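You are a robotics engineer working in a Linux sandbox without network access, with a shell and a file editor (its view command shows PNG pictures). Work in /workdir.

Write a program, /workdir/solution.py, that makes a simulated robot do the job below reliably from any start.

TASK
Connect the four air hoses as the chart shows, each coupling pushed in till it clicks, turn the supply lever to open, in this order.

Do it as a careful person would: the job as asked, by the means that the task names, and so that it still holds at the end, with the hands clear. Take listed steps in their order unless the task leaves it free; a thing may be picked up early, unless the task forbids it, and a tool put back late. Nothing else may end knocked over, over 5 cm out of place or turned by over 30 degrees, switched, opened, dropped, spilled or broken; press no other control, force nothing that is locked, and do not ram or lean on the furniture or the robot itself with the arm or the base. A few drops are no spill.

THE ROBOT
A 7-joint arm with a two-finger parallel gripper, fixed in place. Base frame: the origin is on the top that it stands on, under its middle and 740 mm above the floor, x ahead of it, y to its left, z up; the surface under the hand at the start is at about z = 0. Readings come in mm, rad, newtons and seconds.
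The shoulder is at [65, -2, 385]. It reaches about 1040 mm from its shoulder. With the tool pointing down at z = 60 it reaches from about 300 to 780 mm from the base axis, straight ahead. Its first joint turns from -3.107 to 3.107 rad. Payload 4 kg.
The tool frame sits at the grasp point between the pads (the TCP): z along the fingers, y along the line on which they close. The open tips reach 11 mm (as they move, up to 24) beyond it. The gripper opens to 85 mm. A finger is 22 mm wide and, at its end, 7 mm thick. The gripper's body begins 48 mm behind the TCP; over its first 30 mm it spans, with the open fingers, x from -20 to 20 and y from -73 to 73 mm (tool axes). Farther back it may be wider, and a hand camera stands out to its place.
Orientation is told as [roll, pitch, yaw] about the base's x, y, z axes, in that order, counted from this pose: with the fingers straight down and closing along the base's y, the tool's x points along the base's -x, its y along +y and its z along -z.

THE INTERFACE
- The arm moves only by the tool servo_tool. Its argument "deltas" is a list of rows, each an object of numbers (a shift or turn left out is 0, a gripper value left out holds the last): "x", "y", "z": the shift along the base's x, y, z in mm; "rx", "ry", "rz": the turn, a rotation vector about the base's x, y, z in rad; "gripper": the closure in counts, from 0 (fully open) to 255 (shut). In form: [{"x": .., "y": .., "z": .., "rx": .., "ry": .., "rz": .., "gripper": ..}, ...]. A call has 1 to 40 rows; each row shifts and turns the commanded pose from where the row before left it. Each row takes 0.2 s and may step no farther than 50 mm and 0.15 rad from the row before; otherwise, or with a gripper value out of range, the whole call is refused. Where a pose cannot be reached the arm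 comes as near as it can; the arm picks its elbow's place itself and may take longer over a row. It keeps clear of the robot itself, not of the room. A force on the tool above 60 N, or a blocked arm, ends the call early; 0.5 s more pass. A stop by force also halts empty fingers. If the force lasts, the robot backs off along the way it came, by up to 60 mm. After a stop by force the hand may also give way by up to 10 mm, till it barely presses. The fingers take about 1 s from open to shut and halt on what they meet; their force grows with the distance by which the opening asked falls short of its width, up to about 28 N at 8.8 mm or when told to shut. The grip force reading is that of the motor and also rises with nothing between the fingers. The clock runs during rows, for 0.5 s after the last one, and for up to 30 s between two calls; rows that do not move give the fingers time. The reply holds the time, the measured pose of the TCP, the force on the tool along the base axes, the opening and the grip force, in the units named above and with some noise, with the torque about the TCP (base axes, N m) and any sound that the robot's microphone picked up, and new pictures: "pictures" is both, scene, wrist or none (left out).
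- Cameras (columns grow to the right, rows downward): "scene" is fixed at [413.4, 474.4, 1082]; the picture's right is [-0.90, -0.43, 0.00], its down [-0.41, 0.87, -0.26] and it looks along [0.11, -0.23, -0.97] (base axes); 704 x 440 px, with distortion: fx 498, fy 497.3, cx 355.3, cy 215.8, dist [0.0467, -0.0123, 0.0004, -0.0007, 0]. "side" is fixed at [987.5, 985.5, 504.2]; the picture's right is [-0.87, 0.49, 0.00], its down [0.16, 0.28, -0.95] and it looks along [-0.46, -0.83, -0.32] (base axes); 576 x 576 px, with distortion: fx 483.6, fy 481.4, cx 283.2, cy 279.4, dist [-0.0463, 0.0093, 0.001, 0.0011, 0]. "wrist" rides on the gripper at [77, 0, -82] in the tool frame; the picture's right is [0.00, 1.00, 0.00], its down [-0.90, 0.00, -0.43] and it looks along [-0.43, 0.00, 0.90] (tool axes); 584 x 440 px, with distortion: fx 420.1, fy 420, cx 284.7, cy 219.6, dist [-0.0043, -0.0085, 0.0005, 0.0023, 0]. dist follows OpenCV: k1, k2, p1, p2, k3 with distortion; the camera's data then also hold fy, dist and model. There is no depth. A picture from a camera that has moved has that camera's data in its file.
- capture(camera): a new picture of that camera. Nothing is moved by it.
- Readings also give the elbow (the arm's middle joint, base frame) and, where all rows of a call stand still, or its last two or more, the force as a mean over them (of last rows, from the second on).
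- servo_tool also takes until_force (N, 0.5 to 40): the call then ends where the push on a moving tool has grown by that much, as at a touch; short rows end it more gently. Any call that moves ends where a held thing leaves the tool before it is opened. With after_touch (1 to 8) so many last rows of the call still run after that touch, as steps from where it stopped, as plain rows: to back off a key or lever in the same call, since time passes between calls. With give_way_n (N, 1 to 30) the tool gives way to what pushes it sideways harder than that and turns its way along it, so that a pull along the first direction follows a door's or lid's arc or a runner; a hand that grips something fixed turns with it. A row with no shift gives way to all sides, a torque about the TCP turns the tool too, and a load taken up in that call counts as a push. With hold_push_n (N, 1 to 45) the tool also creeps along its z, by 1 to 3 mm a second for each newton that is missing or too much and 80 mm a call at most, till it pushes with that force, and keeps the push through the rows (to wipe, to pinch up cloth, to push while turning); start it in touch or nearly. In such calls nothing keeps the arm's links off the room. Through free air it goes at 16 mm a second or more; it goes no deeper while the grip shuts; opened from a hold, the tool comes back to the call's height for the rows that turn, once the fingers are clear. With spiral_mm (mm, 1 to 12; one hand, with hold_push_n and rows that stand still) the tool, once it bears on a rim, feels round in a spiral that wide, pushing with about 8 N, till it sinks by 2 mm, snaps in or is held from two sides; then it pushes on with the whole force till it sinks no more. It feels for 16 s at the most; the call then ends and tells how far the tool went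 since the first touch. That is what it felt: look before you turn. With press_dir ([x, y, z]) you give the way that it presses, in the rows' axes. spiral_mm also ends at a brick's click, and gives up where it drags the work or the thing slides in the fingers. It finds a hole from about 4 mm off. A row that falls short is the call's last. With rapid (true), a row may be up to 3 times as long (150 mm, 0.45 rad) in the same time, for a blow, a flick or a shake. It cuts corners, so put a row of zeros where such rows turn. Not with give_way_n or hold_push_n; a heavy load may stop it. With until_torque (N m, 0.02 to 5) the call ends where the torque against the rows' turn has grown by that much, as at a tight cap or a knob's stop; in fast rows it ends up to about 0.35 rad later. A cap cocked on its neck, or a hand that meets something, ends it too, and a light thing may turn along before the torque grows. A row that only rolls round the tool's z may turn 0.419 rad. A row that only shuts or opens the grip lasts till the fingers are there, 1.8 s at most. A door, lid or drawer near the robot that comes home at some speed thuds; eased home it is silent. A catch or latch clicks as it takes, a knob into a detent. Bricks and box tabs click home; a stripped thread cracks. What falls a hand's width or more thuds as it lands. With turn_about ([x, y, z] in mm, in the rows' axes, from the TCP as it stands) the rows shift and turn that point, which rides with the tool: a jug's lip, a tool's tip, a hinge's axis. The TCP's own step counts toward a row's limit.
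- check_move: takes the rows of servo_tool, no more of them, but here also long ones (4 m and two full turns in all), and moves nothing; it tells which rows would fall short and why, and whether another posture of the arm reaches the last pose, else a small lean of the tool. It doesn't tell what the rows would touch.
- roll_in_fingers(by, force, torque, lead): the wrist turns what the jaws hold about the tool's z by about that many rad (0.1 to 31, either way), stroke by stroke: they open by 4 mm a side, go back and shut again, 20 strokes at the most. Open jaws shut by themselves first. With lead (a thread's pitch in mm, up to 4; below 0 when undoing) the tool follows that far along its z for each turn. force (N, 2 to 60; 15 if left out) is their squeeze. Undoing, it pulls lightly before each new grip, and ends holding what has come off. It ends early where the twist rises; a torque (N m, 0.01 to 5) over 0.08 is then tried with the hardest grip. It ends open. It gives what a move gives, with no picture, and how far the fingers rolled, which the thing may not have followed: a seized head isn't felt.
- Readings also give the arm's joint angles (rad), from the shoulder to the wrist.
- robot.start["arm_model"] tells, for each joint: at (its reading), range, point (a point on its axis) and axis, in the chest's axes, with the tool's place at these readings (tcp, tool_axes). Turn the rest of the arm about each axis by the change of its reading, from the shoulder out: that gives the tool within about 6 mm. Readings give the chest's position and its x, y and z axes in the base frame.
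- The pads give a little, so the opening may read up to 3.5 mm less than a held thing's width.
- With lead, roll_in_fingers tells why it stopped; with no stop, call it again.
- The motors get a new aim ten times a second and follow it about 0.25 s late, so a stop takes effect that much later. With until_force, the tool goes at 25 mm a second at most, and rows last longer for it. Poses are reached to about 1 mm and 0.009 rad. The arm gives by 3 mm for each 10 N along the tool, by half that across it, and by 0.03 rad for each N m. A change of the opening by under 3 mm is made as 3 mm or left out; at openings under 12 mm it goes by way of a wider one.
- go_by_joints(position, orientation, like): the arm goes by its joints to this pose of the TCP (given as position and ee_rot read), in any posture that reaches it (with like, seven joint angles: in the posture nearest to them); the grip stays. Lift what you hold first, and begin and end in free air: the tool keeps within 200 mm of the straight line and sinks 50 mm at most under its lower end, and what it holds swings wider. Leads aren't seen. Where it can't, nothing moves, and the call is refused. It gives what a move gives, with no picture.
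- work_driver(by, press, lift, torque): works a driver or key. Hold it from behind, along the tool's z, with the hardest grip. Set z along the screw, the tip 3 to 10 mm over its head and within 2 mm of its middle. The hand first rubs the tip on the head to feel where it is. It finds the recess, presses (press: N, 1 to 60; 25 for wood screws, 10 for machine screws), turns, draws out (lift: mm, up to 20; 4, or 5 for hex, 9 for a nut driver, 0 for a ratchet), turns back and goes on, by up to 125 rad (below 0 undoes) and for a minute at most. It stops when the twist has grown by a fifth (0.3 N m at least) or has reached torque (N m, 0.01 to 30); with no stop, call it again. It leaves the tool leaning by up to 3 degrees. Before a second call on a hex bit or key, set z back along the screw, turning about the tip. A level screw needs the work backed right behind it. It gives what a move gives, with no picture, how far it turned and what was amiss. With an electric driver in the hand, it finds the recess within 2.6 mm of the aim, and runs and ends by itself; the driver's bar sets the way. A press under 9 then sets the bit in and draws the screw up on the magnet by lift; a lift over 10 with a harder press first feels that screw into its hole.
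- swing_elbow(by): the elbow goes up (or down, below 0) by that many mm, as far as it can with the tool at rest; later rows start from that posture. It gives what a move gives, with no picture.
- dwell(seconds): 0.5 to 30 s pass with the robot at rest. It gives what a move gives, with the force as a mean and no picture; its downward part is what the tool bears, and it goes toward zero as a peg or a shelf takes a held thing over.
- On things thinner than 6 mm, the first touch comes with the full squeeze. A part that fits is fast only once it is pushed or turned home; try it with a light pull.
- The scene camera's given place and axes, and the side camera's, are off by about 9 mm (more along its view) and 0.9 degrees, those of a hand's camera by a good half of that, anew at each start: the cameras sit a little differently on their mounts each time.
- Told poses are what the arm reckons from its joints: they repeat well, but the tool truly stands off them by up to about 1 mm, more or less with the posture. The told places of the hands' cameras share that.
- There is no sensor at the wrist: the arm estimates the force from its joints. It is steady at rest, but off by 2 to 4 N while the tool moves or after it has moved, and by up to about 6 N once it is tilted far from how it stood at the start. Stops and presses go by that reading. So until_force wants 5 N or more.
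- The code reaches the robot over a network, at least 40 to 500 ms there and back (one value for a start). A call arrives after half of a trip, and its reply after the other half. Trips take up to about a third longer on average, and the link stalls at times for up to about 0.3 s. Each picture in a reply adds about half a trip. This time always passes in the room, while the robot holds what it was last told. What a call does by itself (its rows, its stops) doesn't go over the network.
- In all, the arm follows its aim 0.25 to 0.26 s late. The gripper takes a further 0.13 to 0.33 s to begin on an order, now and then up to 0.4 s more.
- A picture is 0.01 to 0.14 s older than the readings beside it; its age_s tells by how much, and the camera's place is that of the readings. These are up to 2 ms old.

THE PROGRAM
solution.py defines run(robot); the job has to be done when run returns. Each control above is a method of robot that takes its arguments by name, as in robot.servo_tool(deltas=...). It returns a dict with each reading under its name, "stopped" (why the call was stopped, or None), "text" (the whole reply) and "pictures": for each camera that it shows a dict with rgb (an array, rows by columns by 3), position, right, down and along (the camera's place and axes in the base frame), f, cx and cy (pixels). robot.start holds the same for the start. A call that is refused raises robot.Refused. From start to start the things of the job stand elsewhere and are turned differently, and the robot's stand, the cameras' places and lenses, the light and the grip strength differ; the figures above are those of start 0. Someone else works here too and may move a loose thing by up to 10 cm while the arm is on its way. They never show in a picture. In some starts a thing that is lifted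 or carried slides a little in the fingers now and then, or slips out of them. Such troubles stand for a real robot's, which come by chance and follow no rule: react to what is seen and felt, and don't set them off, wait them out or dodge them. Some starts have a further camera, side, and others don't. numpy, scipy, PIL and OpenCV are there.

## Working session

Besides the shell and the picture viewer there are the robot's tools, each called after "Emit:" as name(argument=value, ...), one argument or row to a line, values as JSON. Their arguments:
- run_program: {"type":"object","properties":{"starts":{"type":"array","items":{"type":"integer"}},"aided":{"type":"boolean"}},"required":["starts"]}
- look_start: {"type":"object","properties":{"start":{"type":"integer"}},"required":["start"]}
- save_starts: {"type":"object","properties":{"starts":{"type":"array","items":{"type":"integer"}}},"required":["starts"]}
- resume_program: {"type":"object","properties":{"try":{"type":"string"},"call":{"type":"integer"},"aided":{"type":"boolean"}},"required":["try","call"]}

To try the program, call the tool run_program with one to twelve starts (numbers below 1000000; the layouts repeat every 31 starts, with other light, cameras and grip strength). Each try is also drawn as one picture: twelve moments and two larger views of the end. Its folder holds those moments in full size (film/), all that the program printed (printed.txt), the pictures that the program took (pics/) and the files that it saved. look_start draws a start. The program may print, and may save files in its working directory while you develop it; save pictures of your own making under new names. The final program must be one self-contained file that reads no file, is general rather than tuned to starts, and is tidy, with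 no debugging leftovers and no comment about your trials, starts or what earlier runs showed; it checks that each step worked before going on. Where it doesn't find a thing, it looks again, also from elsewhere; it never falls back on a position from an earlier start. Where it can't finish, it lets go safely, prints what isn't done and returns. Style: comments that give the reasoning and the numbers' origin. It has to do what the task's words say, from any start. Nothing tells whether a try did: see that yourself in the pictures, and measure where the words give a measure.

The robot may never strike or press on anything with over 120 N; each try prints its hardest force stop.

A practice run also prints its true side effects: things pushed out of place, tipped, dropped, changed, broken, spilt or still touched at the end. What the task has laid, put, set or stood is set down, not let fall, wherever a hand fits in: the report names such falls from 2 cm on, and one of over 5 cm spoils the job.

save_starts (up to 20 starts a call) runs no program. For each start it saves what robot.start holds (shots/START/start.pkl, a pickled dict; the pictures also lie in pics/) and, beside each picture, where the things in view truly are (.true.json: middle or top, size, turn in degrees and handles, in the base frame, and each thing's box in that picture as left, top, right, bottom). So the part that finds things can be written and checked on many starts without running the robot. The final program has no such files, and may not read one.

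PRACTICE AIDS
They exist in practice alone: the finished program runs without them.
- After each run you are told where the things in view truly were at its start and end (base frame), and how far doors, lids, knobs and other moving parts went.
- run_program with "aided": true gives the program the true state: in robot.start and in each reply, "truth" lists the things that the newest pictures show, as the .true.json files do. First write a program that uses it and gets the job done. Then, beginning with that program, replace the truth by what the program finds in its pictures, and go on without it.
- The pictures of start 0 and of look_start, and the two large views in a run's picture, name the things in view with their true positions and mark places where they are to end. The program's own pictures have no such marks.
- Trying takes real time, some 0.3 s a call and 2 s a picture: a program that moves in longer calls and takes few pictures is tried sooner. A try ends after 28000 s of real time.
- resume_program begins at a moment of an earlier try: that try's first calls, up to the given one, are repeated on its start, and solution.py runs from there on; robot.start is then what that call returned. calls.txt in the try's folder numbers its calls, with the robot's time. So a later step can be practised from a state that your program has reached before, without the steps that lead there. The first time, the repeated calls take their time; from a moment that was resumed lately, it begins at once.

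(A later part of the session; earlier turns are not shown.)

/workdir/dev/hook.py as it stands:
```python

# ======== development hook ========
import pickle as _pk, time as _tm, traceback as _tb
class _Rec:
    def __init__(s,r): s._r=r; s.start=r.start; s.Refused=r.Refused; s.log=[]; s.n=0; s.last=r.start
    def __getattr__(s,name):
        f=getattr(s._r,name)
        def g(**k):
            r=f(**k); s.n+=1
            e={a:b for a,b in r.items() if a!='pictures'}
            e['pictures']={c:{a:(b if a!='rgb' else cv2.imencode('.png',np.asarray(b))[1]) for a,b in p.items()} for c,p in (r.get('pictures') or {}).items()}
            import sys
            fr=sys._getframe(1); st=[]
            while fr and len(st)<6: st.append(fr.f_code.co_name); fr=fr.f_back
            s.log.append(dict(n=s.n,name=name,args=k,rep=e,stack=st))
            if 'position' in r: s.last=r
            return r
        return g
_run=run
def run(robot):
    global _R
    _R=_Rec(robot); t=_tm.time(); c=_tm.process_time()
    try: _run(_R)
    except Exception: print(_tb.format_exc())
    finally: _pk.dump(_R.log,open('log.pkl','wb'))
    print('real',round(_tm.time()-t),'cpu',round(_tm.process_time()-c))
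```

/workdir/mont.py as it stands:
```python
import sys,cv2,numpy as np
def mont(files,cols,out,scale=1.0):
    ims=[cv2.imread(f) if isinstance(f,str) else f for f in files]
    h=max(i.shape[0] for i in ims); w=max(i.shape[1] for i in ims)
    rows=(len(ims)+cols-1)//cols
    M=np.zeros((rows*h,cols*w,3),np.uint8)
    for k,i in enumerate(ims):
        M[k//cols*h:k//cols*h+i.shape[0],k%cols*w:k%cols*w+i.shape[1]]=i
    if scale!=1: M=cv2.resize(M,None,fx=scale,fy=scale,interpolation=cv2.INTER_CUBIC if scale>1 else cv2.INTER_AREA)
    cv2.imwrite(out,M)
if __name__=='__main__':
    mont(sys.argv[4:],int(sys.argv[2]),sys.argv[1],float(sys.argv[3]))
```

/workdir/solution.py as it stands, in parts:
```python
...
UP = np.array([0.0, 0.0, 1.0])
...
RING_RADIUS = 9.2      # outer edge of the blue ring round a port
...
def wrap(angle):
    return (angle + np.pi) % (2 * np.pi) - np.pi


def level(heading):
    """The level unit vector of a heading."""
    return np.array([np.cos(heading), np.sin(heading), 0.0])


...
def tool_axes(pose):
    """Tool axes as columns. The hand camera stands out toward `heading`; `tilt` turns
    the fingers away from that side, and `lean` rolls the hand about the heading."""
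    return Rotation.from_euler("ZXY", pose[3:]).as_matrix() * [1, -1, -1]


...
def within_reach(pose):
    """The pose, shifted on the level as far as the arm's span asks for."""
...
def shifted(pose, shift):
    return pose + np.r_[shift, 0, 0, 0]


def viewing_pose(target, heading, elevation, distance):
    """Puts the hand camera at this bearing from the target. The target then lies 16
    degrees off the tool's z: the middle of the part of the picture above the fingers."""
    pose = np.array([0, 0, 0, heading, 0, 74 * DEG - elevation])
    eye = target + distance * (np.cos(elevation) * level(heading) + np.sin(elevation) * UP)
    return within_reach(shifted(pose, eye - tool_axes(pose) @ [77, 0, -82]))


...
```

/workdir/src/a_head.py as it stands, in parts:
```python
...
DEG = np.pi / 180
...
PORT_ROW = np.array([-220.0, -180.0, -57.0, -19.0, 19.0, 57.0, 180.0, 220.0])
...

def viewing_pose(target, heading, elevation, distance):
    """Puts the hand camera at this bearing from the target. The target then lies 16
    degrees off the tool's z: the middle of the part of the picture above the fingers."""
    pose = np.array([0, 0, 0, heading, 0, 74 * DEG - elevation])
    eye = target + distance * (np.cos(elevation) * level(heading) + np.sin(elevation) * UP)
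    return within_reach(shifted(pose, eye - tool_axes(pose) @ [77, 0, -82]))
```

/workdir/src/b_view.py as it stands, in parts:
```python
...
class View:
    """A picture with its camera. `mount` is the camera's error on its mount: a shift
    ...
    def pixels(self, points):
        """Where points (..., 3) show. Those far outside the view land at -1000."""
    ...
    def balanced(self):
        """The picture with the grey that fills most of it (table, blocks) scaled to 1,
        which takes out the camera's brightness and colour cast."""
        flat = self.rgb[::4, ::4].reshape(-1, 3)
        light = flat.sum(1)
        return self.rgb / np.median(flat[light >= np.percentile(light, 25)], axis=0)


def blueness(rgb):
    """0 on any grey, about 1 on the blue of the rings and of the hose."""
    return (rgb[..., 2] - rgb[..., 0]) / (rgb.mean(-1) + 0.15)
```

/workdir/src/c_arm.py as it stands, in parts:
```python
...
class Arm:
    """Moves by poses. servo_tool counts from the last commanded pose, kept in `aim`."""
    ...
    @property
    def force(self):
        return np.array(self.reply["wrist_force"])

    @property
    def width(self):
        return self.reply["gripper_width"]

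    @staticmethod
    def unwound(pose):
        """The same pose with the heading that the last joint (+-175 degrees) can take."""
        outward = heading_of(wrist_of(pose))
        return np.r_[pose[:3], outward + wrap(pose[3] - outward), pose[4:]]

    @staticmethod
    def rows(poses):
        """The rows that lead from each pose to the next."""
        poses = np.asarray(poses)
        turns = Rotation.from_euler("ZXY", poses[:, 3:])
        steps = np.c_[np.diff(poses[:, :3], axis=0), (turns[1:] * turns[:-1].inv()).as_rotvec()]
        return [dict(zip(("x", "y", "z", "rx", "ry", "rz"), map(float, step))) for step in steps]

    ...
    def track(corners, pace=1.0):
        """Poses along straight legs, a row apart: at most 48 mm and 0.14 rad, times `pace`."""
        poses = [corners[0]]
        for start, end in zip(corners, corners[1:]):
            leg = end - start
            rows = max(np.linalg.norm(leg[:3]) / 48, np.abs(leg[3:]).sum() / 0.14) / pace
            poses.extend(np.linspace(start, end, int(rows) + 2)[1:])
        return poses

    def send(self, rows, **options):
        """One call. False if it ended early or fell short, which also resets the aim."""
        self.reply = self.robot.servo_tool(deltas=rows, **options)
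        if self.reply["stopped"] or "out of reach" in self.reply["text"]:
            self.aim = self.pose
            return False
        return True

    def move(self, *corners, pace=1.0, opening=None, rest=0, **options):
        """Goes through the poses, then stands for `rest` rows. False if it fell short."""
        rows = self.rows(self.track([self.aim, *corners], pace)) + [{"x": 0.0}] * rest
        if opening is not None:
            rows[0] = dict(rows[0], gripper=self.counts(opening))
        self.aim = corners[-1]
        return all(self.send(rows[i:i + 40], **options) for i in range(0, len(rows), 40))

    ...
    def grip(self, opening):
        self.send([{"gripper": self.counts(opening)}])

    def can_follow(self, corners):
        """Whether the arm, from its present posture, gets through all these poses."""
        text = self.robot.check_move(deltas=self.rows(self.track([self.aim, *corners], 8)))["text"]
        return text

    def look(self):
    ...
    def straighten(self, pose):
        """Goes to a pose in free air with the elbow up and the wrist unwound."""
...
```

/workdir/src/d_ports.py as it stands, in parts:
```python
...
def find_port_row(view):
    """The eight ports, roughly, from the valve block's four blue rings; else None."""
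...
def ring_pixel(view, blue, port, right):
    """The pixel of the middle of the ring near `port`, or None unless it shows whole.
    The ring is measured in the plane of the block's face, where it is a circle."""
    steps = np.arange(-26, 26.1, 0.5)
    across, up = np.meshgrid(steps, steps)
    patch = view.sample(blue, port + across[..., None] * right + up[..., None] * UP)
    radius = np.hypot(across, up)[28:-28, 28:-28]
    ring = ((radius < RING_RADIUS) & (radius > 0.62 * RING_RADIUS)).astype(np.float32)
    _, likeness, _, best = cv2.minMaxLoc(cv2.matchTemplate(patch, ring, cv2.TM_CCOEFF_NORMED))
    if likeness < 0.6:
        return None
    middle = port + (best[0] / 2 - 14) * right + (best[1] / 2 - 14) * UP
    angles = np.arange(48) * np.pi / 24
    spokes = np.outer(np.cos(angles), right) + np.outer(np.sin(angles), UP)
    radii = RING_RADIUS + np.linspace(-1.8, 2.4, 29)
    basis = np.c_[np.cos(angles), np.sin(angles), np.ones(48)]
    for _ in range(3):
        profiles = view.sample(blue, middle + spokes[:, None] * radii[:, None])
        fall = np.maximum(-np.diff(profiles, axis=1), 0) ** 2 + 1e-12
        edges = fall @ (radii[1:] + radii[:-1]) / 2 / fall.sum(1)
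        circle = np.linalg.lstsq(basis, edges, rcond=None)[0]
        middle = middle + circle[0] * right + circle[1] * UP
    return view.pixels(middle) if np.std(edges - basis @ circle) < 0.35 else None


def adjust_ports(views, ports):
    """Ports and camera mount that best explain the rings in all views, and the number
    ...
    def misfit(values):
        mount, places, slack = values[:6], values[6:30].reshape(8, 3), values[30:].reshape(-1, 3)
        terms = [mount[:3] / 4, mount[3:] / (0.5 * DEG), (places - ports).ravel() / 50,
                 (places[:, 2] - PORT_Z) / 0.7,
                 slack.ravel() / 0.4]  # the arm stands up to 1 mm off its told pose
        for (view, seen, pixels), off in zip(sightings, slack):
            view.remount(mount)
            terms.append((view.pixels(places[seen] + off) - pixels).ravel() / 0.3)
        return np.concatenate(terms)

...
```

```bash
cd /workdir; cat > dev/ut.py <<'E'
import sys,pickle,glob,os
sys.path.insert(0,'/workdir')
import numpy as np, cv2
from mont import mont
np.set_printoptions(precision=2,suppress=True,linewidth=200)
for _f in sorted(glob.glob('/workdir/src/*.py')): exec(compile(open(_f).read(),_f,'exec'))
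def load(d):
    return pickle.load(open(f'/workdir/runs/{d}/log.pkl','rb'))
def pic(e,cam='wrist'):
    p=dict(e['rep']['pictures'][cam]); p['rgb']=cv2.imdecode(p['rgb'],-1); return p
def caps(log): return [e for e in log if 'wrist' in e['rep']['pictures']]
def truth(e,name): return [t for t in e['rep'].get('truth',[]) if name in t['name']]
def true_ports(s):
    import json
    for f in glob.glob(f'/workdir/shots/{int(s)%31}/pics/*.true.json'):
        for t in json.load(open(f))['things']:
            if 'lever' in t['name']: p=t['pivot']
    return np.array([[p[0]+50-u,p[1]+40,40] for u in PORT_ROW])
def bgr(v): return np.ascontiguousarray(np.clip(v.rgb if hasattr(v,'rgb') else v,0,255).astype(np.uint8)[...,::-1])
E
cat > dev/t3.py <<'E'
from ut import *
for s in (12,13,6):
    log=load(f'009_start{s}'); V=[View(pic(e),np.zeros(6)) for e in caps(log)]
    T=true_ports(s); P=find_port_row(V[0]); print(s,(P-T)[[0,7]])
    for it in range(3):
        P,m,c=adjust_ports(V[:8],P); print(np.abs(P-T).max(0),(P-T).mean(0),m[:3],m[3:]/DEG,c)
    print((P-T).T)
    for v in V[:8]:
        b=blueness(v.balanced()); o=[]
        for i in range(8):
            px=ring_pixel(v,b,P[i],np.array([-1.,0,0]))
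            if px is not None: o.append((i,np.round(px-v.pixels(P[i]),1).tolist()))
        print('  ',o)
for e in log[-3:]: print({k:v for k,v in e['rep'].items() if k!='truth'})
V=[View(pic(e),np.zeros(6)) for e in caps(load('009_start13'))]+[View(pic(e),np.zeros(6)) for e in caps(load('009_start10'))]
mont([bgr(V[i]) for i in (0,1,7,8,9,10,19,20,21)],3,'/workdir/v/a.png',0.9)
E
cd dev; python3 t3.py
```

```text
12 [[-3.36  4.43  0.  ]
 [-3.36  1.98  0.  ]]
[2.47 2.74 2.57] [ 0.29 -0.1  -0.09] [-2.87 -0.69  3.21] [-0.35  1.24  0.15] [3 3 5 4 4 5 3 3]
[0.04 0.55 0.15] [ 0.01 -0.47 -0.01] [ 0.82  0.46 -1.31] [-0.3   0.28  0.15] [3 3 4 4 4 5 3 3]
[2.75 2.69 3.11] [ 0.5  -0.91 -0.09] [ 1.29  1.11 -1.06] [-0.26  0.3   0.08] [3 3 5 4 4 5 4 3]
[[ 0.41  2.75 -0.33 -0.12 -0.07  0.01  0.81  0.57]
 [-0.27 -2.69  0.34 -0.01 -0.08 -0.15 -2.57 -1.89]
 [ 0.02 -3.11  1.05  0.75  0.78  0.92 -0.92 -0.22]]
   [(0, [-0.0, 0.2]), (1, [-0.8, 0.3]), (2, [0.6, 0.2]), (3, [0.4, 0.2]), (4, [0.5, 0.3]), (5, [0.5, 0.1]), (6, [-0.8, -0.3]), (7, [-0.3, -0.1])]
   [(6, [-3.0, 0.3]), (7, [-2.0, 0.3])]
   [(5, [-0.2, 0.3]), (6, [-0.3, -0.7]), (7, [-0.2, -0.3])]
   [(2, [-0.2, -0.3]), (3, [0.2, 0.1]), (4, [0.4, 0.3]), (5, [0.7, 0.4])]
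   [(2, [1.6, 0.0]), (3, [1.7, 0.3]), (4, [1.9, 0.3]), (5, [2.0, 0.1]), (6, [20.3, 9.5])]
   [(2, [2.0, 0.5]), (3, [1.4, 0.6]), (4, [1.3, 0.4]), (5, [1.2, 0.2])]
   [(0, [0.2, 1.3]), (1, [-5.0, 1.3]), (2, [-26.3, 15.3])]
   [(0, [0.1, 0.1]), (1, [0.2, -0.1])]
13 [[-2.85 -5.55  0.  ]
 [-2.82 -0.59  0.  ]]
[ 2.7   7.49 10.25] [ 1.33 -1.07 -1.41] [1.17 1.25 2.62] [ 0.65  0.55 -0.72] [3 3 5 4 4 4 4 3]
[ 1.79 13.26 17.99] [ 0.64 -2.08 -2.79] [0.53 2.68 3.88] [ 1.11  0.76 -1.97] [2 3 5 4 4 4 4 3]
[3.37 4.08 4.28] [ 0.39  0.48 -0.35] [ 1.67  1.87 -2.06] [ 0.81  0.3  -1.2 ] [2 3 4 4 4 4 3 3]
[[ 1.2   2.1  -0.51 -0.96 -1.64 -2.28  3.37  1.81]
 [-0.09 -2.14  3.38  2.39  2.11  1.83 -4.08  0.44]
 [ 0.48 -1.97  0.48  0.29  0.62  0.96 -4.28  0.63]]
   [(0, [0.2, -3.2]), (1, [-0.6, -3.3]), (2, [-0.1, 1.5]), (3, [0.1, 1.2]), (4, [0.4, 1.3]), (5, [0.8, 1.3]), (6, [-9.9, 0.1])]
   [(6, [-8.9, 0.1]), (7, [-2.6, 0.3])]
   [(6, [-3.5, -2.9]), (7, [-3.3, -1.0])]
   [(2, [-0.6, 1.9]), (3, [0.4, 2.1]), (4, [0.6, 2.6]), (5, [1.0, 3.2])]
   [(2, [3.7, 0.9]), (3, [3.8, 0.9]), (4, [3.9, 1.0]), (5, [3.8, 1.1]), (6, [6.8, 3.1])]
   [(2, [7.1, -1.5]), (3, [4.9, -1.3]), (4, [4.2, -1.2]), (5, [3.7, -1.1])]
   [(0, [-0.1, -2.3]), (1, [-5.2, -2.0])]
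   [(0, [1.2, -1.5]), (1, [1.2, -1.9])]
6 [[0.97 2.26 0.  ]
 [0.97 3.06 0.  ]]
[1.65 1.38 0.95] [-0.3   0.96  0.01] [-2.92 -0.19 12.85] [-0.11  0.32  0.02] [3 4 5 4 4 5 3 3]
[0.84 1.03 0.09] [-0.75  0.7  -0.  ] [-2.12  0.32 10.38] [-0.11  0.03 -0.1 ] [3 3 4 4 4 5 3 3]
[1.88 2.59 0.66] [-0.76  0.73  0.06] [-3.33  0.41 11.5 ] [-0.06  0.34 -0.4 ] [3 3 5 4 4 5 3 3]
[[-0.09  0.01 -1.88 -1.45 -1.13 -0.83 -0.46 -0.21]
 [-1.49 -1.89  2.59  2.03  1.79  1.46  0.82  0.53]
 [-0.37 -0.66  0.4   0.24  0.27  0.21  0.24  0.16]]
   [(0, [1.3, -2.1]), (1, [1.2, -2.0]), (2, [1.9, 0.3]), (3, [1.7, 0.2]), (4, [1.6, 0.2]), (5, [1.4, 0.2]), (6, [1.7, 0.2]), (7, [1.7, 0.2])]
   [(6, [-1.7, -0.6]), (7, [-1.5, -0.5])]
   [(5, [-1.9, -0.1]), (6, [-1.2, -0.1]), (7, [-1.1, -0.1])]
   [(2, [-1.7, 1.3]), (3, [-1.5, 1.3]), (4, [-1.5, 1.6]), (5, [-1.4, 1.9])]
   [(2, [-0.2, 0.5]), (3, [0.0, 0.4]), (4, [0.3, 0.5]), (5, [0.5, 0.6])]
   [(2, [3.2, 0.8]), (3, [2.2, 0.7]), (4, [1.9, 0.7]), (5, [1.5, 0.8])]
   [(0, [-2.0, -2.4]), (1, [-2.7, -2.5]), (2, [-8.0, -6.4])]
   [(0, [2.2, -1.4]), (1, [2.3, -1.6])]
{'stopped': None, 'text': 'every row is in reach', 'every row is in reach': '', 'pictures': {}}
{'stopped': None, 'text': 'would fall short: row 1 (row 1: joint 4 at its end (1 is at the shoulder); short by 418.0 mm and 0.0 rad; no clear posture reaches the last pose from here)', 'would fall short': 'row 1 (row 1: joint 4 at its end (1 is at the shoulder); short by 418.0 mm and 0.0 rad; no clear posture reaches the last pose from here)', 'pictures': {}}
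{'stopped': None, 'text': 'would fall short: row 2 (row 2: joint 6, 7 at its end (1 is at the shoulder); short by 1.0 mm and 0.681 rad; another posture of the arm reaches the last pose)', 'would fall short': 'row 2 (row 2: joint 6, 7 at its end (1 is at the shoulder); short by 1.0 mm and 0.681 rad; another posture of the arm reaches the last pose)', 'pictures': {}}
```

View /workdir/v/a.png

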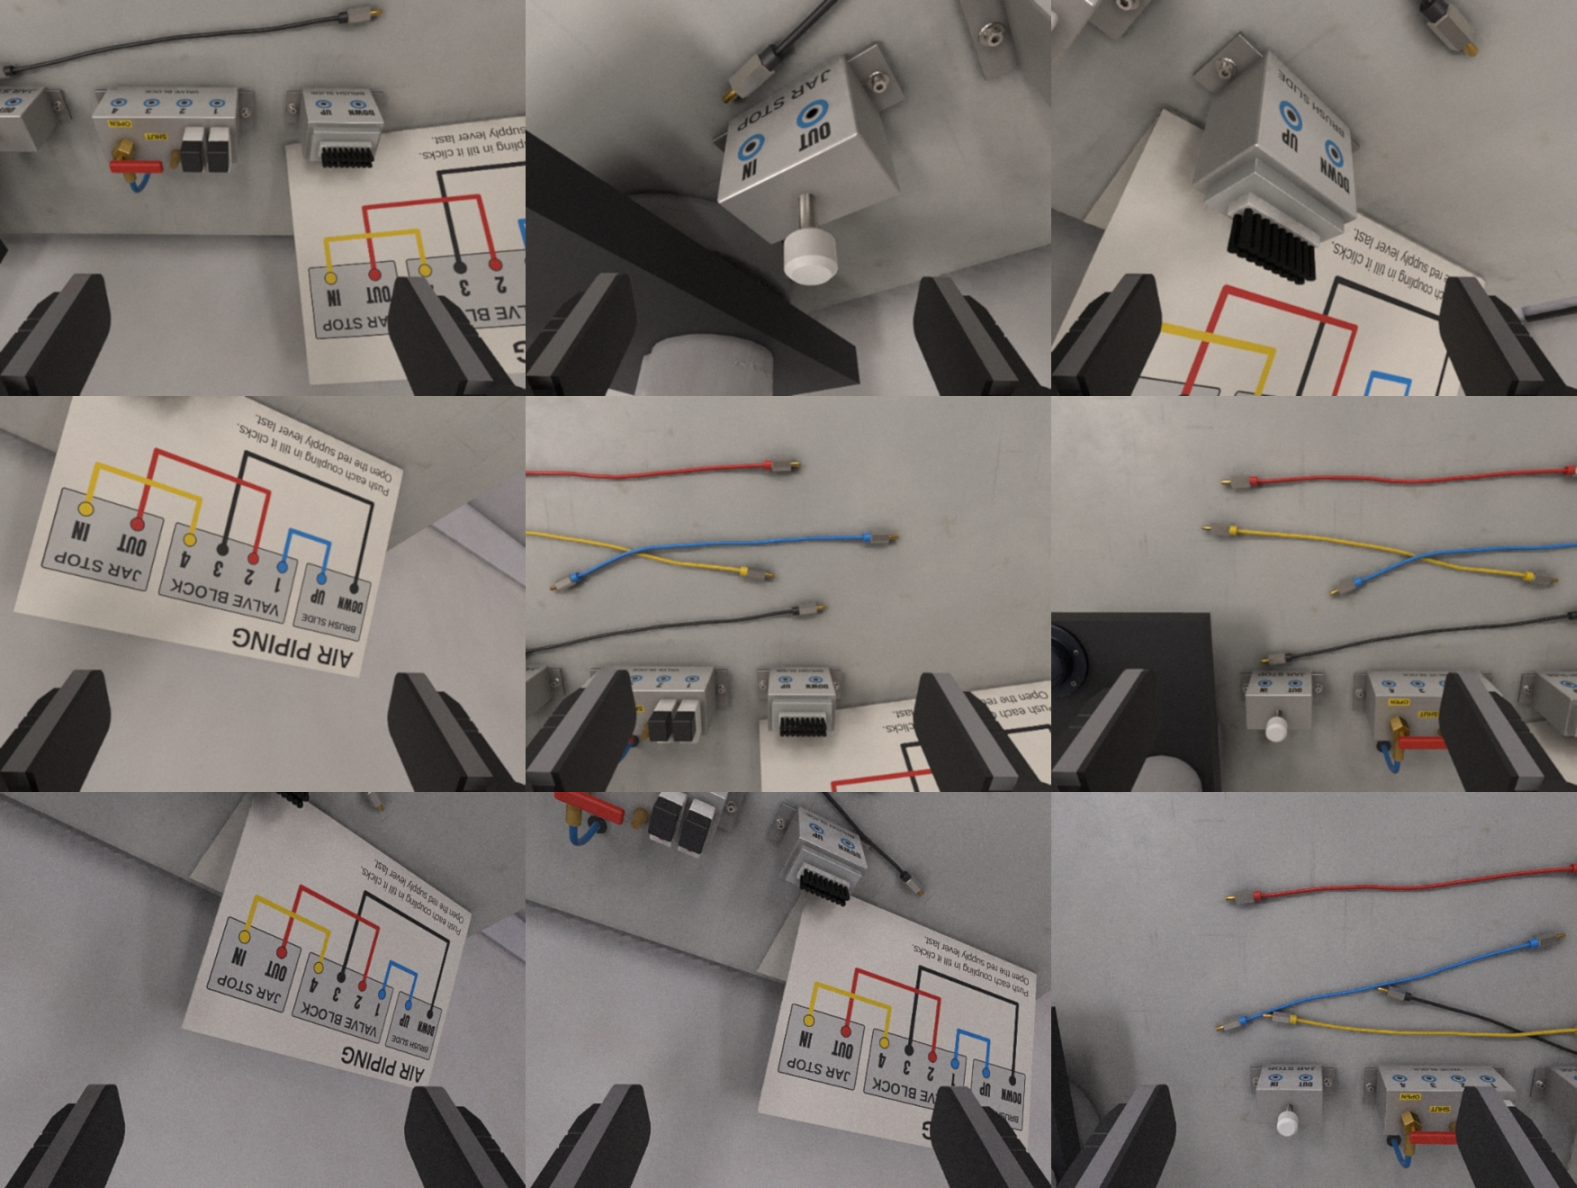

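```bash
cd /workdir; python3 - <<'E'
import re
s=open('src/d_ports.py').read()
s=s.replace("""    return view.pixels(middle) if np.std(edges - basis @ circle) < 0.35 else None
""","""    whole = np.min(profiles[:, :8].mean(1) - profiles[:, -4:].mean(1)) > 0.1
    true = abs(circle[2] - RING_RADIUS) < 0.6 and np.std(edges - basis @ circle) < 0.35
    return view.pixels(middle) if whole and true else None
""")
s=s.replace("terms = [mount[:3] / 4,","terms = [mount[:3] / [4, 4, 8],")
open('src/d_ports.py','w').write(s)
s=open('src/c_arm.py').read()
s=s.replace("""        text = self.robot.check_move(deltas=self.rows(self.track([self.aim, *corners], 8)))["text"]
        return text
""","""        rows = self.rows(self.track([self.aim, *corners], 6))
        try:
            return "fall short" not in self.robot.check_move(deltas=rows)["text"]
        except self.robot.Refused:
            return False
""")
s=s.replace("""            poses.extend(np.linspace(start, end, int(rows) + 2)[1:])
""","""            poses += [within_reach(pose) for pose in np.linspace(start, end, int(rows) + 2)[1:-1]]
            poses.append(end)
""")
open('src/c_arm.py','w').write(s)
E
cat > dev/t3.py <<'E'
from ut import *
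for s in (10,12,13,6):
    log=load(f'009_start{s}'); V=[View(pic(e),np.zeros(6)) for e in caps(log)]
    T=true_ports(s); P=find_port_row(V[0])
    for it in range(2):
        P,m,c=adjust_ports(V[:8],P); print(s,np.abs(P-T).max(0),(P-T).mean(0),m[:3],m[3:]/DEG,c)
E
(cd dev; python3 t3.py)
cat > dev/e7.py <<'E'
def run(robot):
    np.set_printoptions(precision=1,suppress=True,linewidth=200)
    a=Arm(robot)
    def T(r,n): return [t for t in r['truth'] if t['name']==n]
    def tr(cam,tag=''):
        r=robot.capture(camera=cam); c=T(r,col+' hose coupling'); print(tag,[(t['centre'],t.get('yaw'),t['tilt']) for t in c]); return c
    L=np.array(T(robot.start,'supply lever')[0]['pivot'])
    P=np.array([[L[0]+50-u,L[1]+40,40] for u in PORT_ROW])
    def pose(c,psi,side,th):
        R=tool_axes([0,0,0,0,0,-side*th]); ca=5.5-22*np.cos(th)
        off=level(psi)*(ca+11*np.cos(th)-24*np.sin(th))+UP*(-5.3+11*np.sin(th)+24*np.cos(th))
        return np.r_[c+off,psi+(side<0)*np.pi,0,-side*th]
    def plug(p):
        a.move(shifted(p,[0,22,0]),rest=2,pace=.5)
        a.move(shifted(p,[0,-2,0]),pace=.08,rest=1); print('in',a.pose[:3]-p[:3],a.force)
        for i in range(8):
            a.move(shifted(a.aim,[0,-5,0]),pace=.06,rest=1)
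            if 'heard' in a.reply: break
        print(i,a.pose[:3]-p[:3],a.force,a.reply.get('heard'))
        a.move(np.r_[a.pose[:3],p[3:]],pace=.3); a.grip(24); a.move(shifted(a.aim,[0,15,90]))
    a.straighten(np.array([450,L[1]+250,300,0,0,0.]))
    for col,p1,p2 in (('black',0,4),('blue',1,2)):
        cs=T(robot.start,col+' hose coupling') if col=='black' else tr('scene')
        c=min(cs,key=lambda t:abs(t['centre'][0]-520))
        psi=wrap(2*(c['yaw']+90)*DEG)/2; far=c['centre'][0]>T(robot.start,col+' air hose')[0]['centre'][0]
        side=1 if far else -1; th=(30 if far else 22)*DEG
        g=a.unwound(pose(np.r_[c['centre'][:2],6.5],psi+(not far)*np.pi,side,th))
        a.move(shifted(g,[0,0,120]),shifted(g,[0,0,20]),opening=24); a.move(g,pace=.2,rest=1); a.grip(0); print('w',a.width)
        e=a.unwound(pose(P[p1],-90*DEG,side,th))
        F=P[p1]*[1,1,0]+[-150,360,0]
        top=np.r_[g[0],max(g[1],L[1]+200),480,e[3:]]
        a.move(shifted(g,[0,0,50]),top,pace=.6); tr('side','top'); tr('side','top')
        over=np.r_[F[:2]-[0,50],480,e[3:]]
        a.move(over,pace=.5); tr('side','over'); tr('side','over'); tr('side','over')
        st=shifted(e,[0,40,35]); lo=shifted(over,[0,0,-70])
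        arc=[np.r_[lo[:2]+(st-lo)[:2]*np.sin(t),st[2]+(lo[2]-st[2])*np.cos(t),e[3:]] for t in np.linspace(0,np.pi/2,6)]
        a.move(*arc,pace=.6); tr('side','laid')
        plug(e)
        a.move(a.unwound(viewing_pose(F,0,85*DEG,400))); c=max(tr('wrist'),key=lambda t:t['centre'][1]); tr('side')
        psi=90*DEG+wrap(2*c['yaw']*DEG)/2
        g=a.unwound(pose(np.r_[c['centre'][:2],6.5],psi,-1,22*DEG))
        a.move(shifted(g,[0,0,120]),shifted(g,[0,0,20]),opening=24); a.move(g,pace=.2,rest=1); a.grip(0); print('w',a.width)
        e=a.unwound(pose(P[p2],-90*DEG,-1,22*DEG))
        a.move(shifted(g,[0,0,65]),shifted(e,[0,50,35]),pace=.7); tr('wrist')
        plug(e)
        a.move(np.array([300,L[1]+350,350,45*DEG,0,0.])); tr('side')
    tr('scene')
E
cat src/*.py dev/e7.py dev/hook.py > solution.py
```

```text
10 [0.72 0.42 0.13] [ 0.62 -0.26  0.02] [-0.38 -6.18  4.76] [-0.37 -0.78 -0.13] [1 1 4 4 3 3 3 3]
10 [0.79 0.45 0.13] [ 0.69 -0.27  0.02] [-0.3  -6.25  4.76] [-0.38 -0.78 -0.14] [2 2 5 5 4 4 3 3]
12 [0.03 0.55 0.15] [-0.01 -0.46 -0.01] [ 0.82  0.46 -1.33] [-0.3   0.28  0.16] [3 3 4 4 4 5 3 3]
12 [0.03 0.55 0.15] [-0.   -0.47 -0.01] [ 0.82  0.46 -1.33] [-0.3   0.28  0.16] [3 3 4 4 4 5 3 3]
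13 [0.63 0.89 0.12] [0.56 0.67 0.01] [1.38 0.35 2.89] [ 0.62  0.23 -0.47] [3 3 4 4 4 4 3 2]
13 [0.62 0.93 0.12] [0.57 0.67 0.01] [1.33 0.31 3.09] [ 0.62  0.24 -0.46] [2 3 4 4 4 4 2 2]
6 [0.84 0.81 0.09] [-0.75  0.65 -0.  ] [-1.95  0.5  10.53] [-0.09  0.01 -0.15] [1 1 3 4 4 5 3 3]
6 [0.85 0.81 0.05] [-0.76  0.65 -0.  ] [-1.96  0.51 10.53] [-0.09  0.01 -0.15] [1 1 4 4 4 5 3 3]
```

Emit:
run_program(
  starts=[4,22],
  aided=true,
)

```text
start 4: the program ran to its end; ended at 15 s after 6 calls; force stops 0; side effects: hose black a is still touched; picture: runs/010_start4/film.png
truly, at the start (base frame, mm): blue air hose middle [608.0, 137.0, 4.0]; blue hose coupling middle [819.0, 163.0, 7.0], turned -83.0 degrees; blue hose coupling middle [397.0, 111.0, 7.0], turned -85.0 degrees; black air hose middle [455.0, 117.0, 3.0]; black hose coupling middle [667.0, 106.0, 7.0], turned -92.0 degrees; black hose coupling middle [242.0, 123.0, 7.0], turned -92.0 degrees; red air hose middle [553.0, 271.0, 3.0]; red hose coupling middle [765.0, 250.0, 7.0], turned -96.0 degrees; red hose coupling middle [342.0, 296.0, 7.0], turned -96.0 degrees; yellow air hose middle [402.0, 205.0, 3.0]; yellow hose coupling middle [612.0, 172.0, 7.0], turned -98.0 degrees; yellow hose coupling middle [192.0, 234.0, 7.0], turned -98.0 degrees; supply lever middle [471.0, 20.0, 108.0], turned to 0.0 degrees (shut 0.0, open 90.0)
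truly, at the end (base frame, mm): blue air hose middle [608.0, 137.0, 4.0]; blue hose coupling middle [819.0, 163.0, 7.0], turned -83.0 degrees; blue hose coupling middle [397.0, 111.0, 7.0], turned -85.0 degrees; black air hose middle [455.0, 117.0, 3.0]; black hose coupling middle [667.0, 106.0, 7.0], turned -92.0 degrees; black hose coupling middle [242.0, 123.0, 7.0], turned -92.0 degrees; red air hose middle [553.0, 271.0, 3.0]; red hose coupling middle [765.0, 250.0, 7.0], turned -96.0 degrees; red hose coupling middle [342.0, 296.0, 7.0], turned -96.0 degrees; yellow air hose middle [402.0, 205.0, 3.0]; yellow hose coupling middle [612.0, 172.0, 7.0], turned -98.0 degrees; yellow hose coupling middle [192.0, 234.0, 7.0], turned -98.0 degrees; supply lever middle [471.0, 20.0, 108.0], turned to 0.0 degrees (shut 0.0, open 90.0); piping chart middle [945.0, -70.0, 133.0], turned -169.0 degrees
truly, parts that move: supply lever turns from 0 (shut) to 90 (open) degrees: 0 at the start, 0 to 0 on the way, 0 at the end
w 14.8
Traceback (most recent call last):
  File "solution.py", line 400, in run
    try: _run(_R)
         ~~~~^^^^
  File "solution.py", line 362, in run
    a.move(shifted(g,[0,0,50]),top,pace=.6); tr('side','top'); tr('side','top')
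    ~~~~~~^^^^^^^^^^^^^^^^^^^^^^^^^^^^^^^^^
  File "solution.py", line 218, in move
    return all(self.send(rows[i:i + 40], **options) for i in range(0, len(rows), 40))
  File "solution.py", line 218, in <genexpr>
    return all(self.send(rows[i:i + 40], **options) for i in range(0, len(rows), 40))
               ~~~~~~~~~^^^^^^^^^^^^^^^^^^^^^^^^^^^
  File "solution.py", line 206, in send
    self.reply = self.robot.servo_tool(deltas=rows, **options)
                 ~~~~~~~~~~~~~~~~~~~~~^^^^^^^^^^^^^^^^^^^^^^^^
  File "solution.py", line 386, in g
    r=f(**k); s.n+=1
Refused: row 21 steps farther than a row can; nothing moved

real 13 cpu 0

start 22: the program ran to its end; ended at 13 s after 6 calls; force stops 0; side effects: hose black a is still touched; picture: runs/010_start22/film.png
truly, at the start (base frame, mm): blue air hose middle [544.0, 43.0, 5.0]; blue hose coupling middle [750.0, 93.0, 7.0], turned -81.0 degrees; blue hose coupling middle [335.0, 5.0, 7.0], turned -85.0 degrees; black air hose middle [494.0, 53.0, 3.0]; black hose coupling middle [701.0, 13.0, 7.0], turned -99.0 degrees; black hose coupling middle [284.0, 62.0, 7.0], turned -84.0 degrees; red air hose middle [344.0, 203.0, 3.0]; red hose coupling middle [549.0, 262.0, 7.0], turned -75.0 degrees; red hose coupling middle [139.0, 149.0, 7.0], turned -75.0 degrees; yellow air hose middle [359.0, 90.0, 3.0]; yellow hose coupling middle [571.0, 100.0, 7.0], turned -91.0 degrees; yellow hose coupling middle [148.0, 68.0, 7.0], turned -86.0 degrees; supply lever middle [421.0, -80.0, 108.0], turned to 0.0 degrees (shut 0.0, open 90.0)
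truly, at the end (base frame, mm): blue air hose middle [544.0, 43.0, 5.0]; blue hose coupling middle [750.0, 93.0, 7.0], turned -81.0 degrees; blue hose coupling middle [335.0, 5.0, 7.0], turned -85.0 degrees; black air hose middle [494.0, 53.0, 3.0]; black hose coupling middle [702.0, 13.0, 7.0], turned -99.0 degrees; black hose coupling middle [284.0, 62.0, 7.0], turned -84.0 degrees; red air hose middle [344.0, 203.0, 3.0]; red hose coupling middle [549.0, 262.0, 7.0], turned -75.0 degrees; red hose coupling middle [139.0, 149.0, 7.0], turned -75.0 degrees; yellow air hose middle [359.0, 90.0, 3.0]; yellow hose coupling middle [571.0, 100.0, 7.0], turned -91.0 degrees; yellow hose coupling middle [148.0, 68.0, 7.0], turned -86.0 degrees; supply lever middle [421.0, -80.0, 108.0], turned to 0.0 degrees (shut 0.0, open 90.0); piping chart middle [813.0, -187.0, 133.0], turned -172.0 degrees
truly, parts that move: supply lever turns from 0 (shut) to 90 (open) degrees: 0 at the start, 0 to 0 on the way, 0 at the end
w 14.8
Traceback (most recent call last):
  File "solution.py", line 400, in run
    try: _run(_R)
         ~~~~^^^^
  File "solution.py", line 362, in run
    a.move(shifted(g,[0,0,50]),top,pace=.6); tr('side','top'); tr('side','top')
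    ~~~~~~^^^^^^^^^^^^^^^^^^^^^^^^^^^^^^^^^
  File "solution.py", line 218, in move
    return all(self.send(rows[i:i + 40], **options) for i in range(0, len(rows), 40))
  File "solution.py", line 218, in <genexpr>
    return all(self.send(rows[i:i + 40], **options) for i in range(0, len(rows), 40))
               ~~~~~~~~~^^^^^^^^^^^^^^^^^^^^^^^^^^^
  File "solution.py", line 206, in send
    self.reply = self.robot.servo_tool(deltas=rows, **options)
                 ~~~~~~~~~~~~~~~~~~~~~^^^^^^^^^^^^^^^^^^^^^^^^
  File "solution.py", line 386, in g
    r=f(**k); s.n+=1
Refused: row 19 steps farther than a row can; nothing moved

real 12 cpu 0
```

```bash
cd /workdir; python3 - <<'E'
s=open('src/c_arm.py').read()
a=s.index("    @staticmethod\n    def track"); b=s.index("    def send")
s=s[:a]+s[b:]
s=s.replace("self.track(","track(")
s=s.replace("""        rows = self.rows(track([self.aim, *corners], pace)) + [{"x": 0.0}] * rest
""","""        poses = track([self.aim, *corners], pace)
        rows = self.rows(poses) + [{"x": 0.0}] * rest
""").replace("self.aim = corners[-1]","self.aim = poses[-1]")
open('src/c_arm.py','w').write(s)
s=open('src/a_head.py').read()
s=s.replace('''def viewing_pose(''','''def divided(corners, pace):
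    """Poses along straight legs, a row apart: at most 48 mm and 0.14 rad, times `pace`."""
    poses = [corners[0]]
    for start, end in zip(corners, corners[1:]):
        leg = end - start
        rows = max(np.linalg.norm(leg[:3]) / 48, np.linalg.norm(leg[3:]) / 0.14,
                   Rotation.from_matrix(tool_axes(end) @ tool_axes(start).T).magnitude() / 0.14)
        poses.extend(np.linspace(start, end, int(rows / pace) + 2)[1:])
    return poses


def track(corners, pace=1.0):
    """The poses of a move, row by row. It bends round what is out of the arm's reach."""
    return divided([corners[0], *map(within_reach, divided(corners, pace)[1:])], pace * 1.03)


def viewing_pose(''')
open('src/a_head.py','w').write(s)
E
cat src/*.py dev/e7.py dev/hook.py > solution.py
```

```text
(no output)
```

Emit:
run_program(
  starts=[4,22],
  aided=true,
)

```text
start 4: the program ran to its end; ended at 148 s after 93 calls; force stops 0; side effects: none; picture: runs/011_start4/film.png
truly, at the start (base frame, mm): blue air hose middle [608.0, 137.0, 4.0]; blue hose coupling middle [819.0, 163.0, 7.0], turned -83.0 degrees; blue hose coupling middle [397.0, 111.0, 7.0], turned -85.0 degrees; black air hose middle [455.0, 117.0, 3.0]; black hose coupling middle [667.0, 106.0, 7.0], turned -92.0 degrees; black hose coupling middle [242.0, 123.0, 7.0], turned -92.0 degrees; red air hose middle [553.0, 271.0, 3.0]; red hose coupling middle [765.0, 250.0, 7.0], turned -96.0 degrees; red hose coupling middle [342.0, 296.0, 7.0], turned -96.0 degrees; yellow air hose middle [402.0, 205.0, 3.0]; yellow hose coupling middle [612.0, 172.0, 7.0], turned -98.0 degrees; yellow hose coupling middle [192.0, 234.0, 7.0], turned -98.0 degrees; supply lever middle [471.0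, 20.0, 108.0], turned to 0.0 degrees (shut 0.0, open 90.0)
truly, at the end (base frame, mm): blue air hose middle [743.0, 253.0, 14.0]; blue hose coupling middle [903.0, 370.0, 7.0], turned -74.0 degrees; blue hose coupling middle [680.0, 69.0, 40.0], turned -23.0 degrees; black air hose middle [602.0, 169.0, 19.0]; black hose coupling middle [720.0, 72.0, 40.0], turned -104.0 degrees; black hose coupling middle [482.0, 75.0, 40.0], turned -1.0 degrees; red air hose middle [553.0, 271.0, 3.0]; red hose coupling middle [765.0, 250.0, 7.0], turned -96.0 degrees; red hose coupling middle [342.0, 296.0, 7.0], turned -96.0 degrees; yellow air hose middle [403.0, 203.0, 3.0]; yellow hose coupling middle [613.0, 173.0, 7.0], turned -99.0 degrees; yellow hose coupling middle [192.0, 234.0, 7.0], turned -99.0 degrees; supply lever middle [471.0, 20.0, 108.0], turned to 0.0 degrees (shut 0.0, open 90.0)
truly, parts that move: supply lever turns from 0 (shut) to 90 (open) degrees: 0 at the start, 0 to 0 on the way, 0 at the end
w 14.8
top [([571.0, 154.0, 459.0], -179.0, 90), ([537.0, 200.0, 83.0], 128.0, 9)]
top [([572.0, 154.0, 459.0], -179.0, 90), ([565.0, 239.0, 83.0], 124.0, 2)]
over [([516.0, 229.0, 462.0], 180.0, 90), ([517.0, 271.0, 85.0], 123.0, 10)]
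over [([516.0, 229.0, 462.0], 180.0, 90), ([494.0, 249.0, 87.0], 126.0, 14)]
over [([516.0, 229.0, 462.0], 180.0, 90), ([483.0, 258.0, 87.0], 128.0, 12)]
laid [([712.0, 97.0, 75.0], -179.0, 90), ([515.0, 416.0, 7.0], -120.0, 90)]
in [-0.2  8.3  0.4] [-2.8 14.5 -1.4]
7 [-0.3  4.3  1.7] [-1.4 12.9 -1.3] None
 [([720.0, 72.0, 39.0], -101.0, 92), ([518.0, 418.0, 7.0], -127.0, 90)]
 [([720.0, 72.0, 39.0], -101.0, 92), ([518.0, 418.0, 7.0], -127.0, 90)]
w 14.8
 [([720.0, 72.0, 39.0], -102.0, 92), ([479.0, 111.0, 76.0], -1.0, 90)]
in [-0.4 13.3  1.3] [-1.3 21.1 -0.9]
7 [-0.8  4.1  2. ] [-0.4  2.7 -0.3] None
 [([720.0, 72.0, 40.0], -104.0, 92), ([481.0, 75.0, 39.0], 2.0, 92)]
 [([847.0, 158.0, 7.0], -109.0, 90), ([428.0, 191.0, 7.0], -89.0, 87)]
w 14.8
top [([509.0, 289.0, 91.0], -62.0, 12), ([441.0, 205.0, 459.0], -9.0, 87)]
top [([517.0, 275.0, 92.0], -64.0, 14), ([441.0, 205.0, 460.0], -9.0, 87)]
over [([518.0, 391.0, 88.0], -59.0, 8), ([472.0, 295.0, 459.0], -9.0, 87)]
over [([484.0, 393.0, 86.0], -55.0, 2), ([472.0, 295.0, 459.0], -9.0, 87)]
over [([449.0, 389.0, 86.0], -51.0, 3), ([472.0, 295.0, 459.0], -9.0, 87)]
laid [([907.0, 360.0, 7.0], -88.0, 90), ([680.0, 98.0, 76.0], -9.0, 88)]
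in [ 0.  14.6  1.5] [-2.2 18.6  0.8]
0 [-0.4  9.7  1.4] [-1.3 18.4  0.5] snap
 [([907.0, 367.0, 7.0], -84.0, 90), ([680.0, 69.0, 40.0], -26.0, 90)]
 [([907.0, 367.0, 7.0], -84.0, 90), ([680.0, 69.0, 40.0], -26.0, 90)]
w 0.0
 [([903.0, 370.0, 7.0], -74.0, 90), ([680.0, 69.0, 40.0], -23.0, 90)]
in [-0.9  5.2  0.9] [-0.8 10.4 -0.7]
7 [-0.7  3.9  2.3] [ 0.   7.9 -0.4] None
 [([903.0, 370.0, 7.0], -74.0, 90), ([680.0, 69.0, 40.0], -23.0, 90)]
 [([903.0, 370.0, 7.0], -74.0, 90), ([680.0, 69.0, 40.0], -23.0, 90)]
real 239 cpu 1

start 22: the program ran to its end; ended at 137 s after 79 calls; force stops 1, the hardest at 60 N; side effects: none; picture: runs/011_start22/film.png
truly, at the start (base frame, mm): blue air hose middle [544.0, 43.0, 5.0]; blue hose coupling middle [750.0, 93.0, 7.0], turned -81.0 degrees; blue hose coupling middle [335.0, 5.0, 7.0], turned -85.0 degrees; black air hose middle [494.0, 53.0, 3.0]; black hose coupling middle [701.0, 13.0, 7.0], turned -99.0 degrees; black hose coupling middle [284.0, 62.0, 7.0], turned -84.0 degrees; red air hose middle [344.0, 203.0, 3.0]; red hose coupling middle [549.0, 262.0, 7.0], turned -75.0 degrees; red hose coupling middle [139.0, 149.0, 7.0], turned -75.0 degrees; yellow air hose middle [359.0, 90.0, 3.0]; yellow hose coupling middle [571.0, 100.0, 7.0], turned -91.0 degrees; yellow hose coupling middle [148.0, 68.0, 7.0], turned -86.0 degrees; supply lever middle [421.0, -80.0, 108.0], turned to 0.0 degrees (shut 0.0, open 90.0)
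truly, at the end (base frame, mm): blue air hose middle [692.0, 157.0, 13.0]; blue hose coupling middle [847.0, 280.0, 7.0], turned -75.0 degrees; blue hose coupling middle [630.0, -31.0, 40.0], turned -1.0 degrees; black air hose middle [550.0, 66.0, 24.0]; black hose coupling middle [670.0, -31.0, 40.0], turned -179.0 degrees; black hose coupling middle [431.0, -31.0, 40.0], turned 0.0 degrees; red air hose middle [344.0, 205.0, 3.0]; red hose coupling middle [549.0, 262.0, 7.0], turned -77.0 degrees; red hose coupling middle [139.0, 149.0, 7.0], turned -75.0 degrees; yellow air hose middle [357.0, 88.0, 3.0]; yellow hose coupling middle [570.0, 101.0, 7.0], turned -88.0 degrees; yellow hose coupling middle [146.0, 68.0, 7.0], turned -85.0 degrees; supply lever middle [421.0, -80.0, 108.0], turned to 0.0 degrees (shut 0.0, open 90.0)
truly, parts that move: supply lever turns from 0 (shut) to 90 (open) degrees: 0 at the start, 0 to 0 on the way, 0 at the end
w 14.8
top [([613.0, 71.0, 459.0], -179.0, 90), ([654.0, 205.0, 93.0], 119.0, 10)]
top [([613.0, 71.0, 458.0], -179.0, 90), ([684.0, 184.0, 93.0], 112.0, 13)]
over [([504.0, 238.0, 459.0], -179.0, 90), ([455.0, 280.0, 85.0], 129.0, 12)]
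over [([504.0, 238.0, 458.0], -179.0, 90), ([441.0, 296.0, 86.0], 131.0, 11)]
over [([504.0, 238.0, 458.0], -179.0, 90), ([531.0, 369.0, 90.0], 121.0, 8)]
laid [([670.0, -1.0, 74.0], -179.0, 90), ([423.0, 268.0, 7.0], -124.0, 87)]
in [ 0.  13.8 -0.2] [-4.4 19.1 -1.1]
0 [0.3 9.1 0.1] [-3.5 18.9 -2.1] snap
 [([670.0, -31.0, 40.0], -179.0, 90), ([423.0, 267.0, 7.0], -120.0, 88)]
 [([670.0, -31.0, 40.0], -179.0, 90), ([423.0, 267.0, 7.0], -120.0, 88)]
w 14.8
 [([670.0, -31.0, 40.0], -179.0, 90), ([430.0, 12.0, 75.0], -4.0, 88)]
in [ 0.4 12.8  1.1] [-2.5 19.7 -0.4]
0 [-0.1  8.   0.4] [-4.5 22.2 -2.7] snap
 [([670.0, -31.0, 40.0], -179.0, 90), ([431.0, -31.0, 40.0], 0.0, 90)]
 [([830.0, 94.0, 7.0], -99.0, 90), ([410.0, 78.0, 7.0], -77.0, 87)]
w 14.8
top [([452.0, 176.0, 86.0], -58.0, 9), ([423.0, 108.0, 458.0], -3.0, 87)]
top [([407.0, 200.0, 86.0], -53.0, 2), ([423.0, 108.0, 458.0], -3.0, 87)]
over [([507.0, 331.0, 85.0], -57.0, 8), ([479.0, 258.0, 458.0], -3.0, 88)]
over [([478.0, 349.0, 85.0], -54.0, 2), ([479.0, 258.0, 458.0], -3.0, 87)]
over [([446.0, 357.0, 87.0], -50.0, 4), ([479.0, 258.0, 458.0], -3.0, 87)]
laid [([843.0, 277.0, 7.0], -79.0, 90), ([628.0, 1.0, 74.0], -3.0, 87)]
in [-0.3 13.1  2.6] [-0.7 16.1 -1. ]
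0 [-0.1  8.   2.4] [ 0.7 15.4 -1.8] snap
 [([844.0, 279.0, 7.0], -77.0, 90), ([630.0, -31.0, 40.0], -1.0, 89)]
 [([844.0, 279.0, 7.0], -77.0, 90), ([630.0, -31.0, 40.0], -1.0, 89)]
w 10.4
 [([847.0, 280.0, 7.0], -75.0, 90), ([630.0, -31.0, 40.0], -1.0, 89)]
in [ 0.1  5.2 -0.3] [-3.3 12.   0.3]
7 [-0.4  4.2  0.8] [-0.9  8.6 -1.3] None
 [([847.0, 280.0, 7.0], -75.0, 90), ([630.0, -31.0, 40.0], -1.0, 89)]
 [([847.0, 280.0, 7.0], -75.0, 90), ([630.0, -31.0, 40.0], -1.0, 89)]
real 210 cpu 1
```

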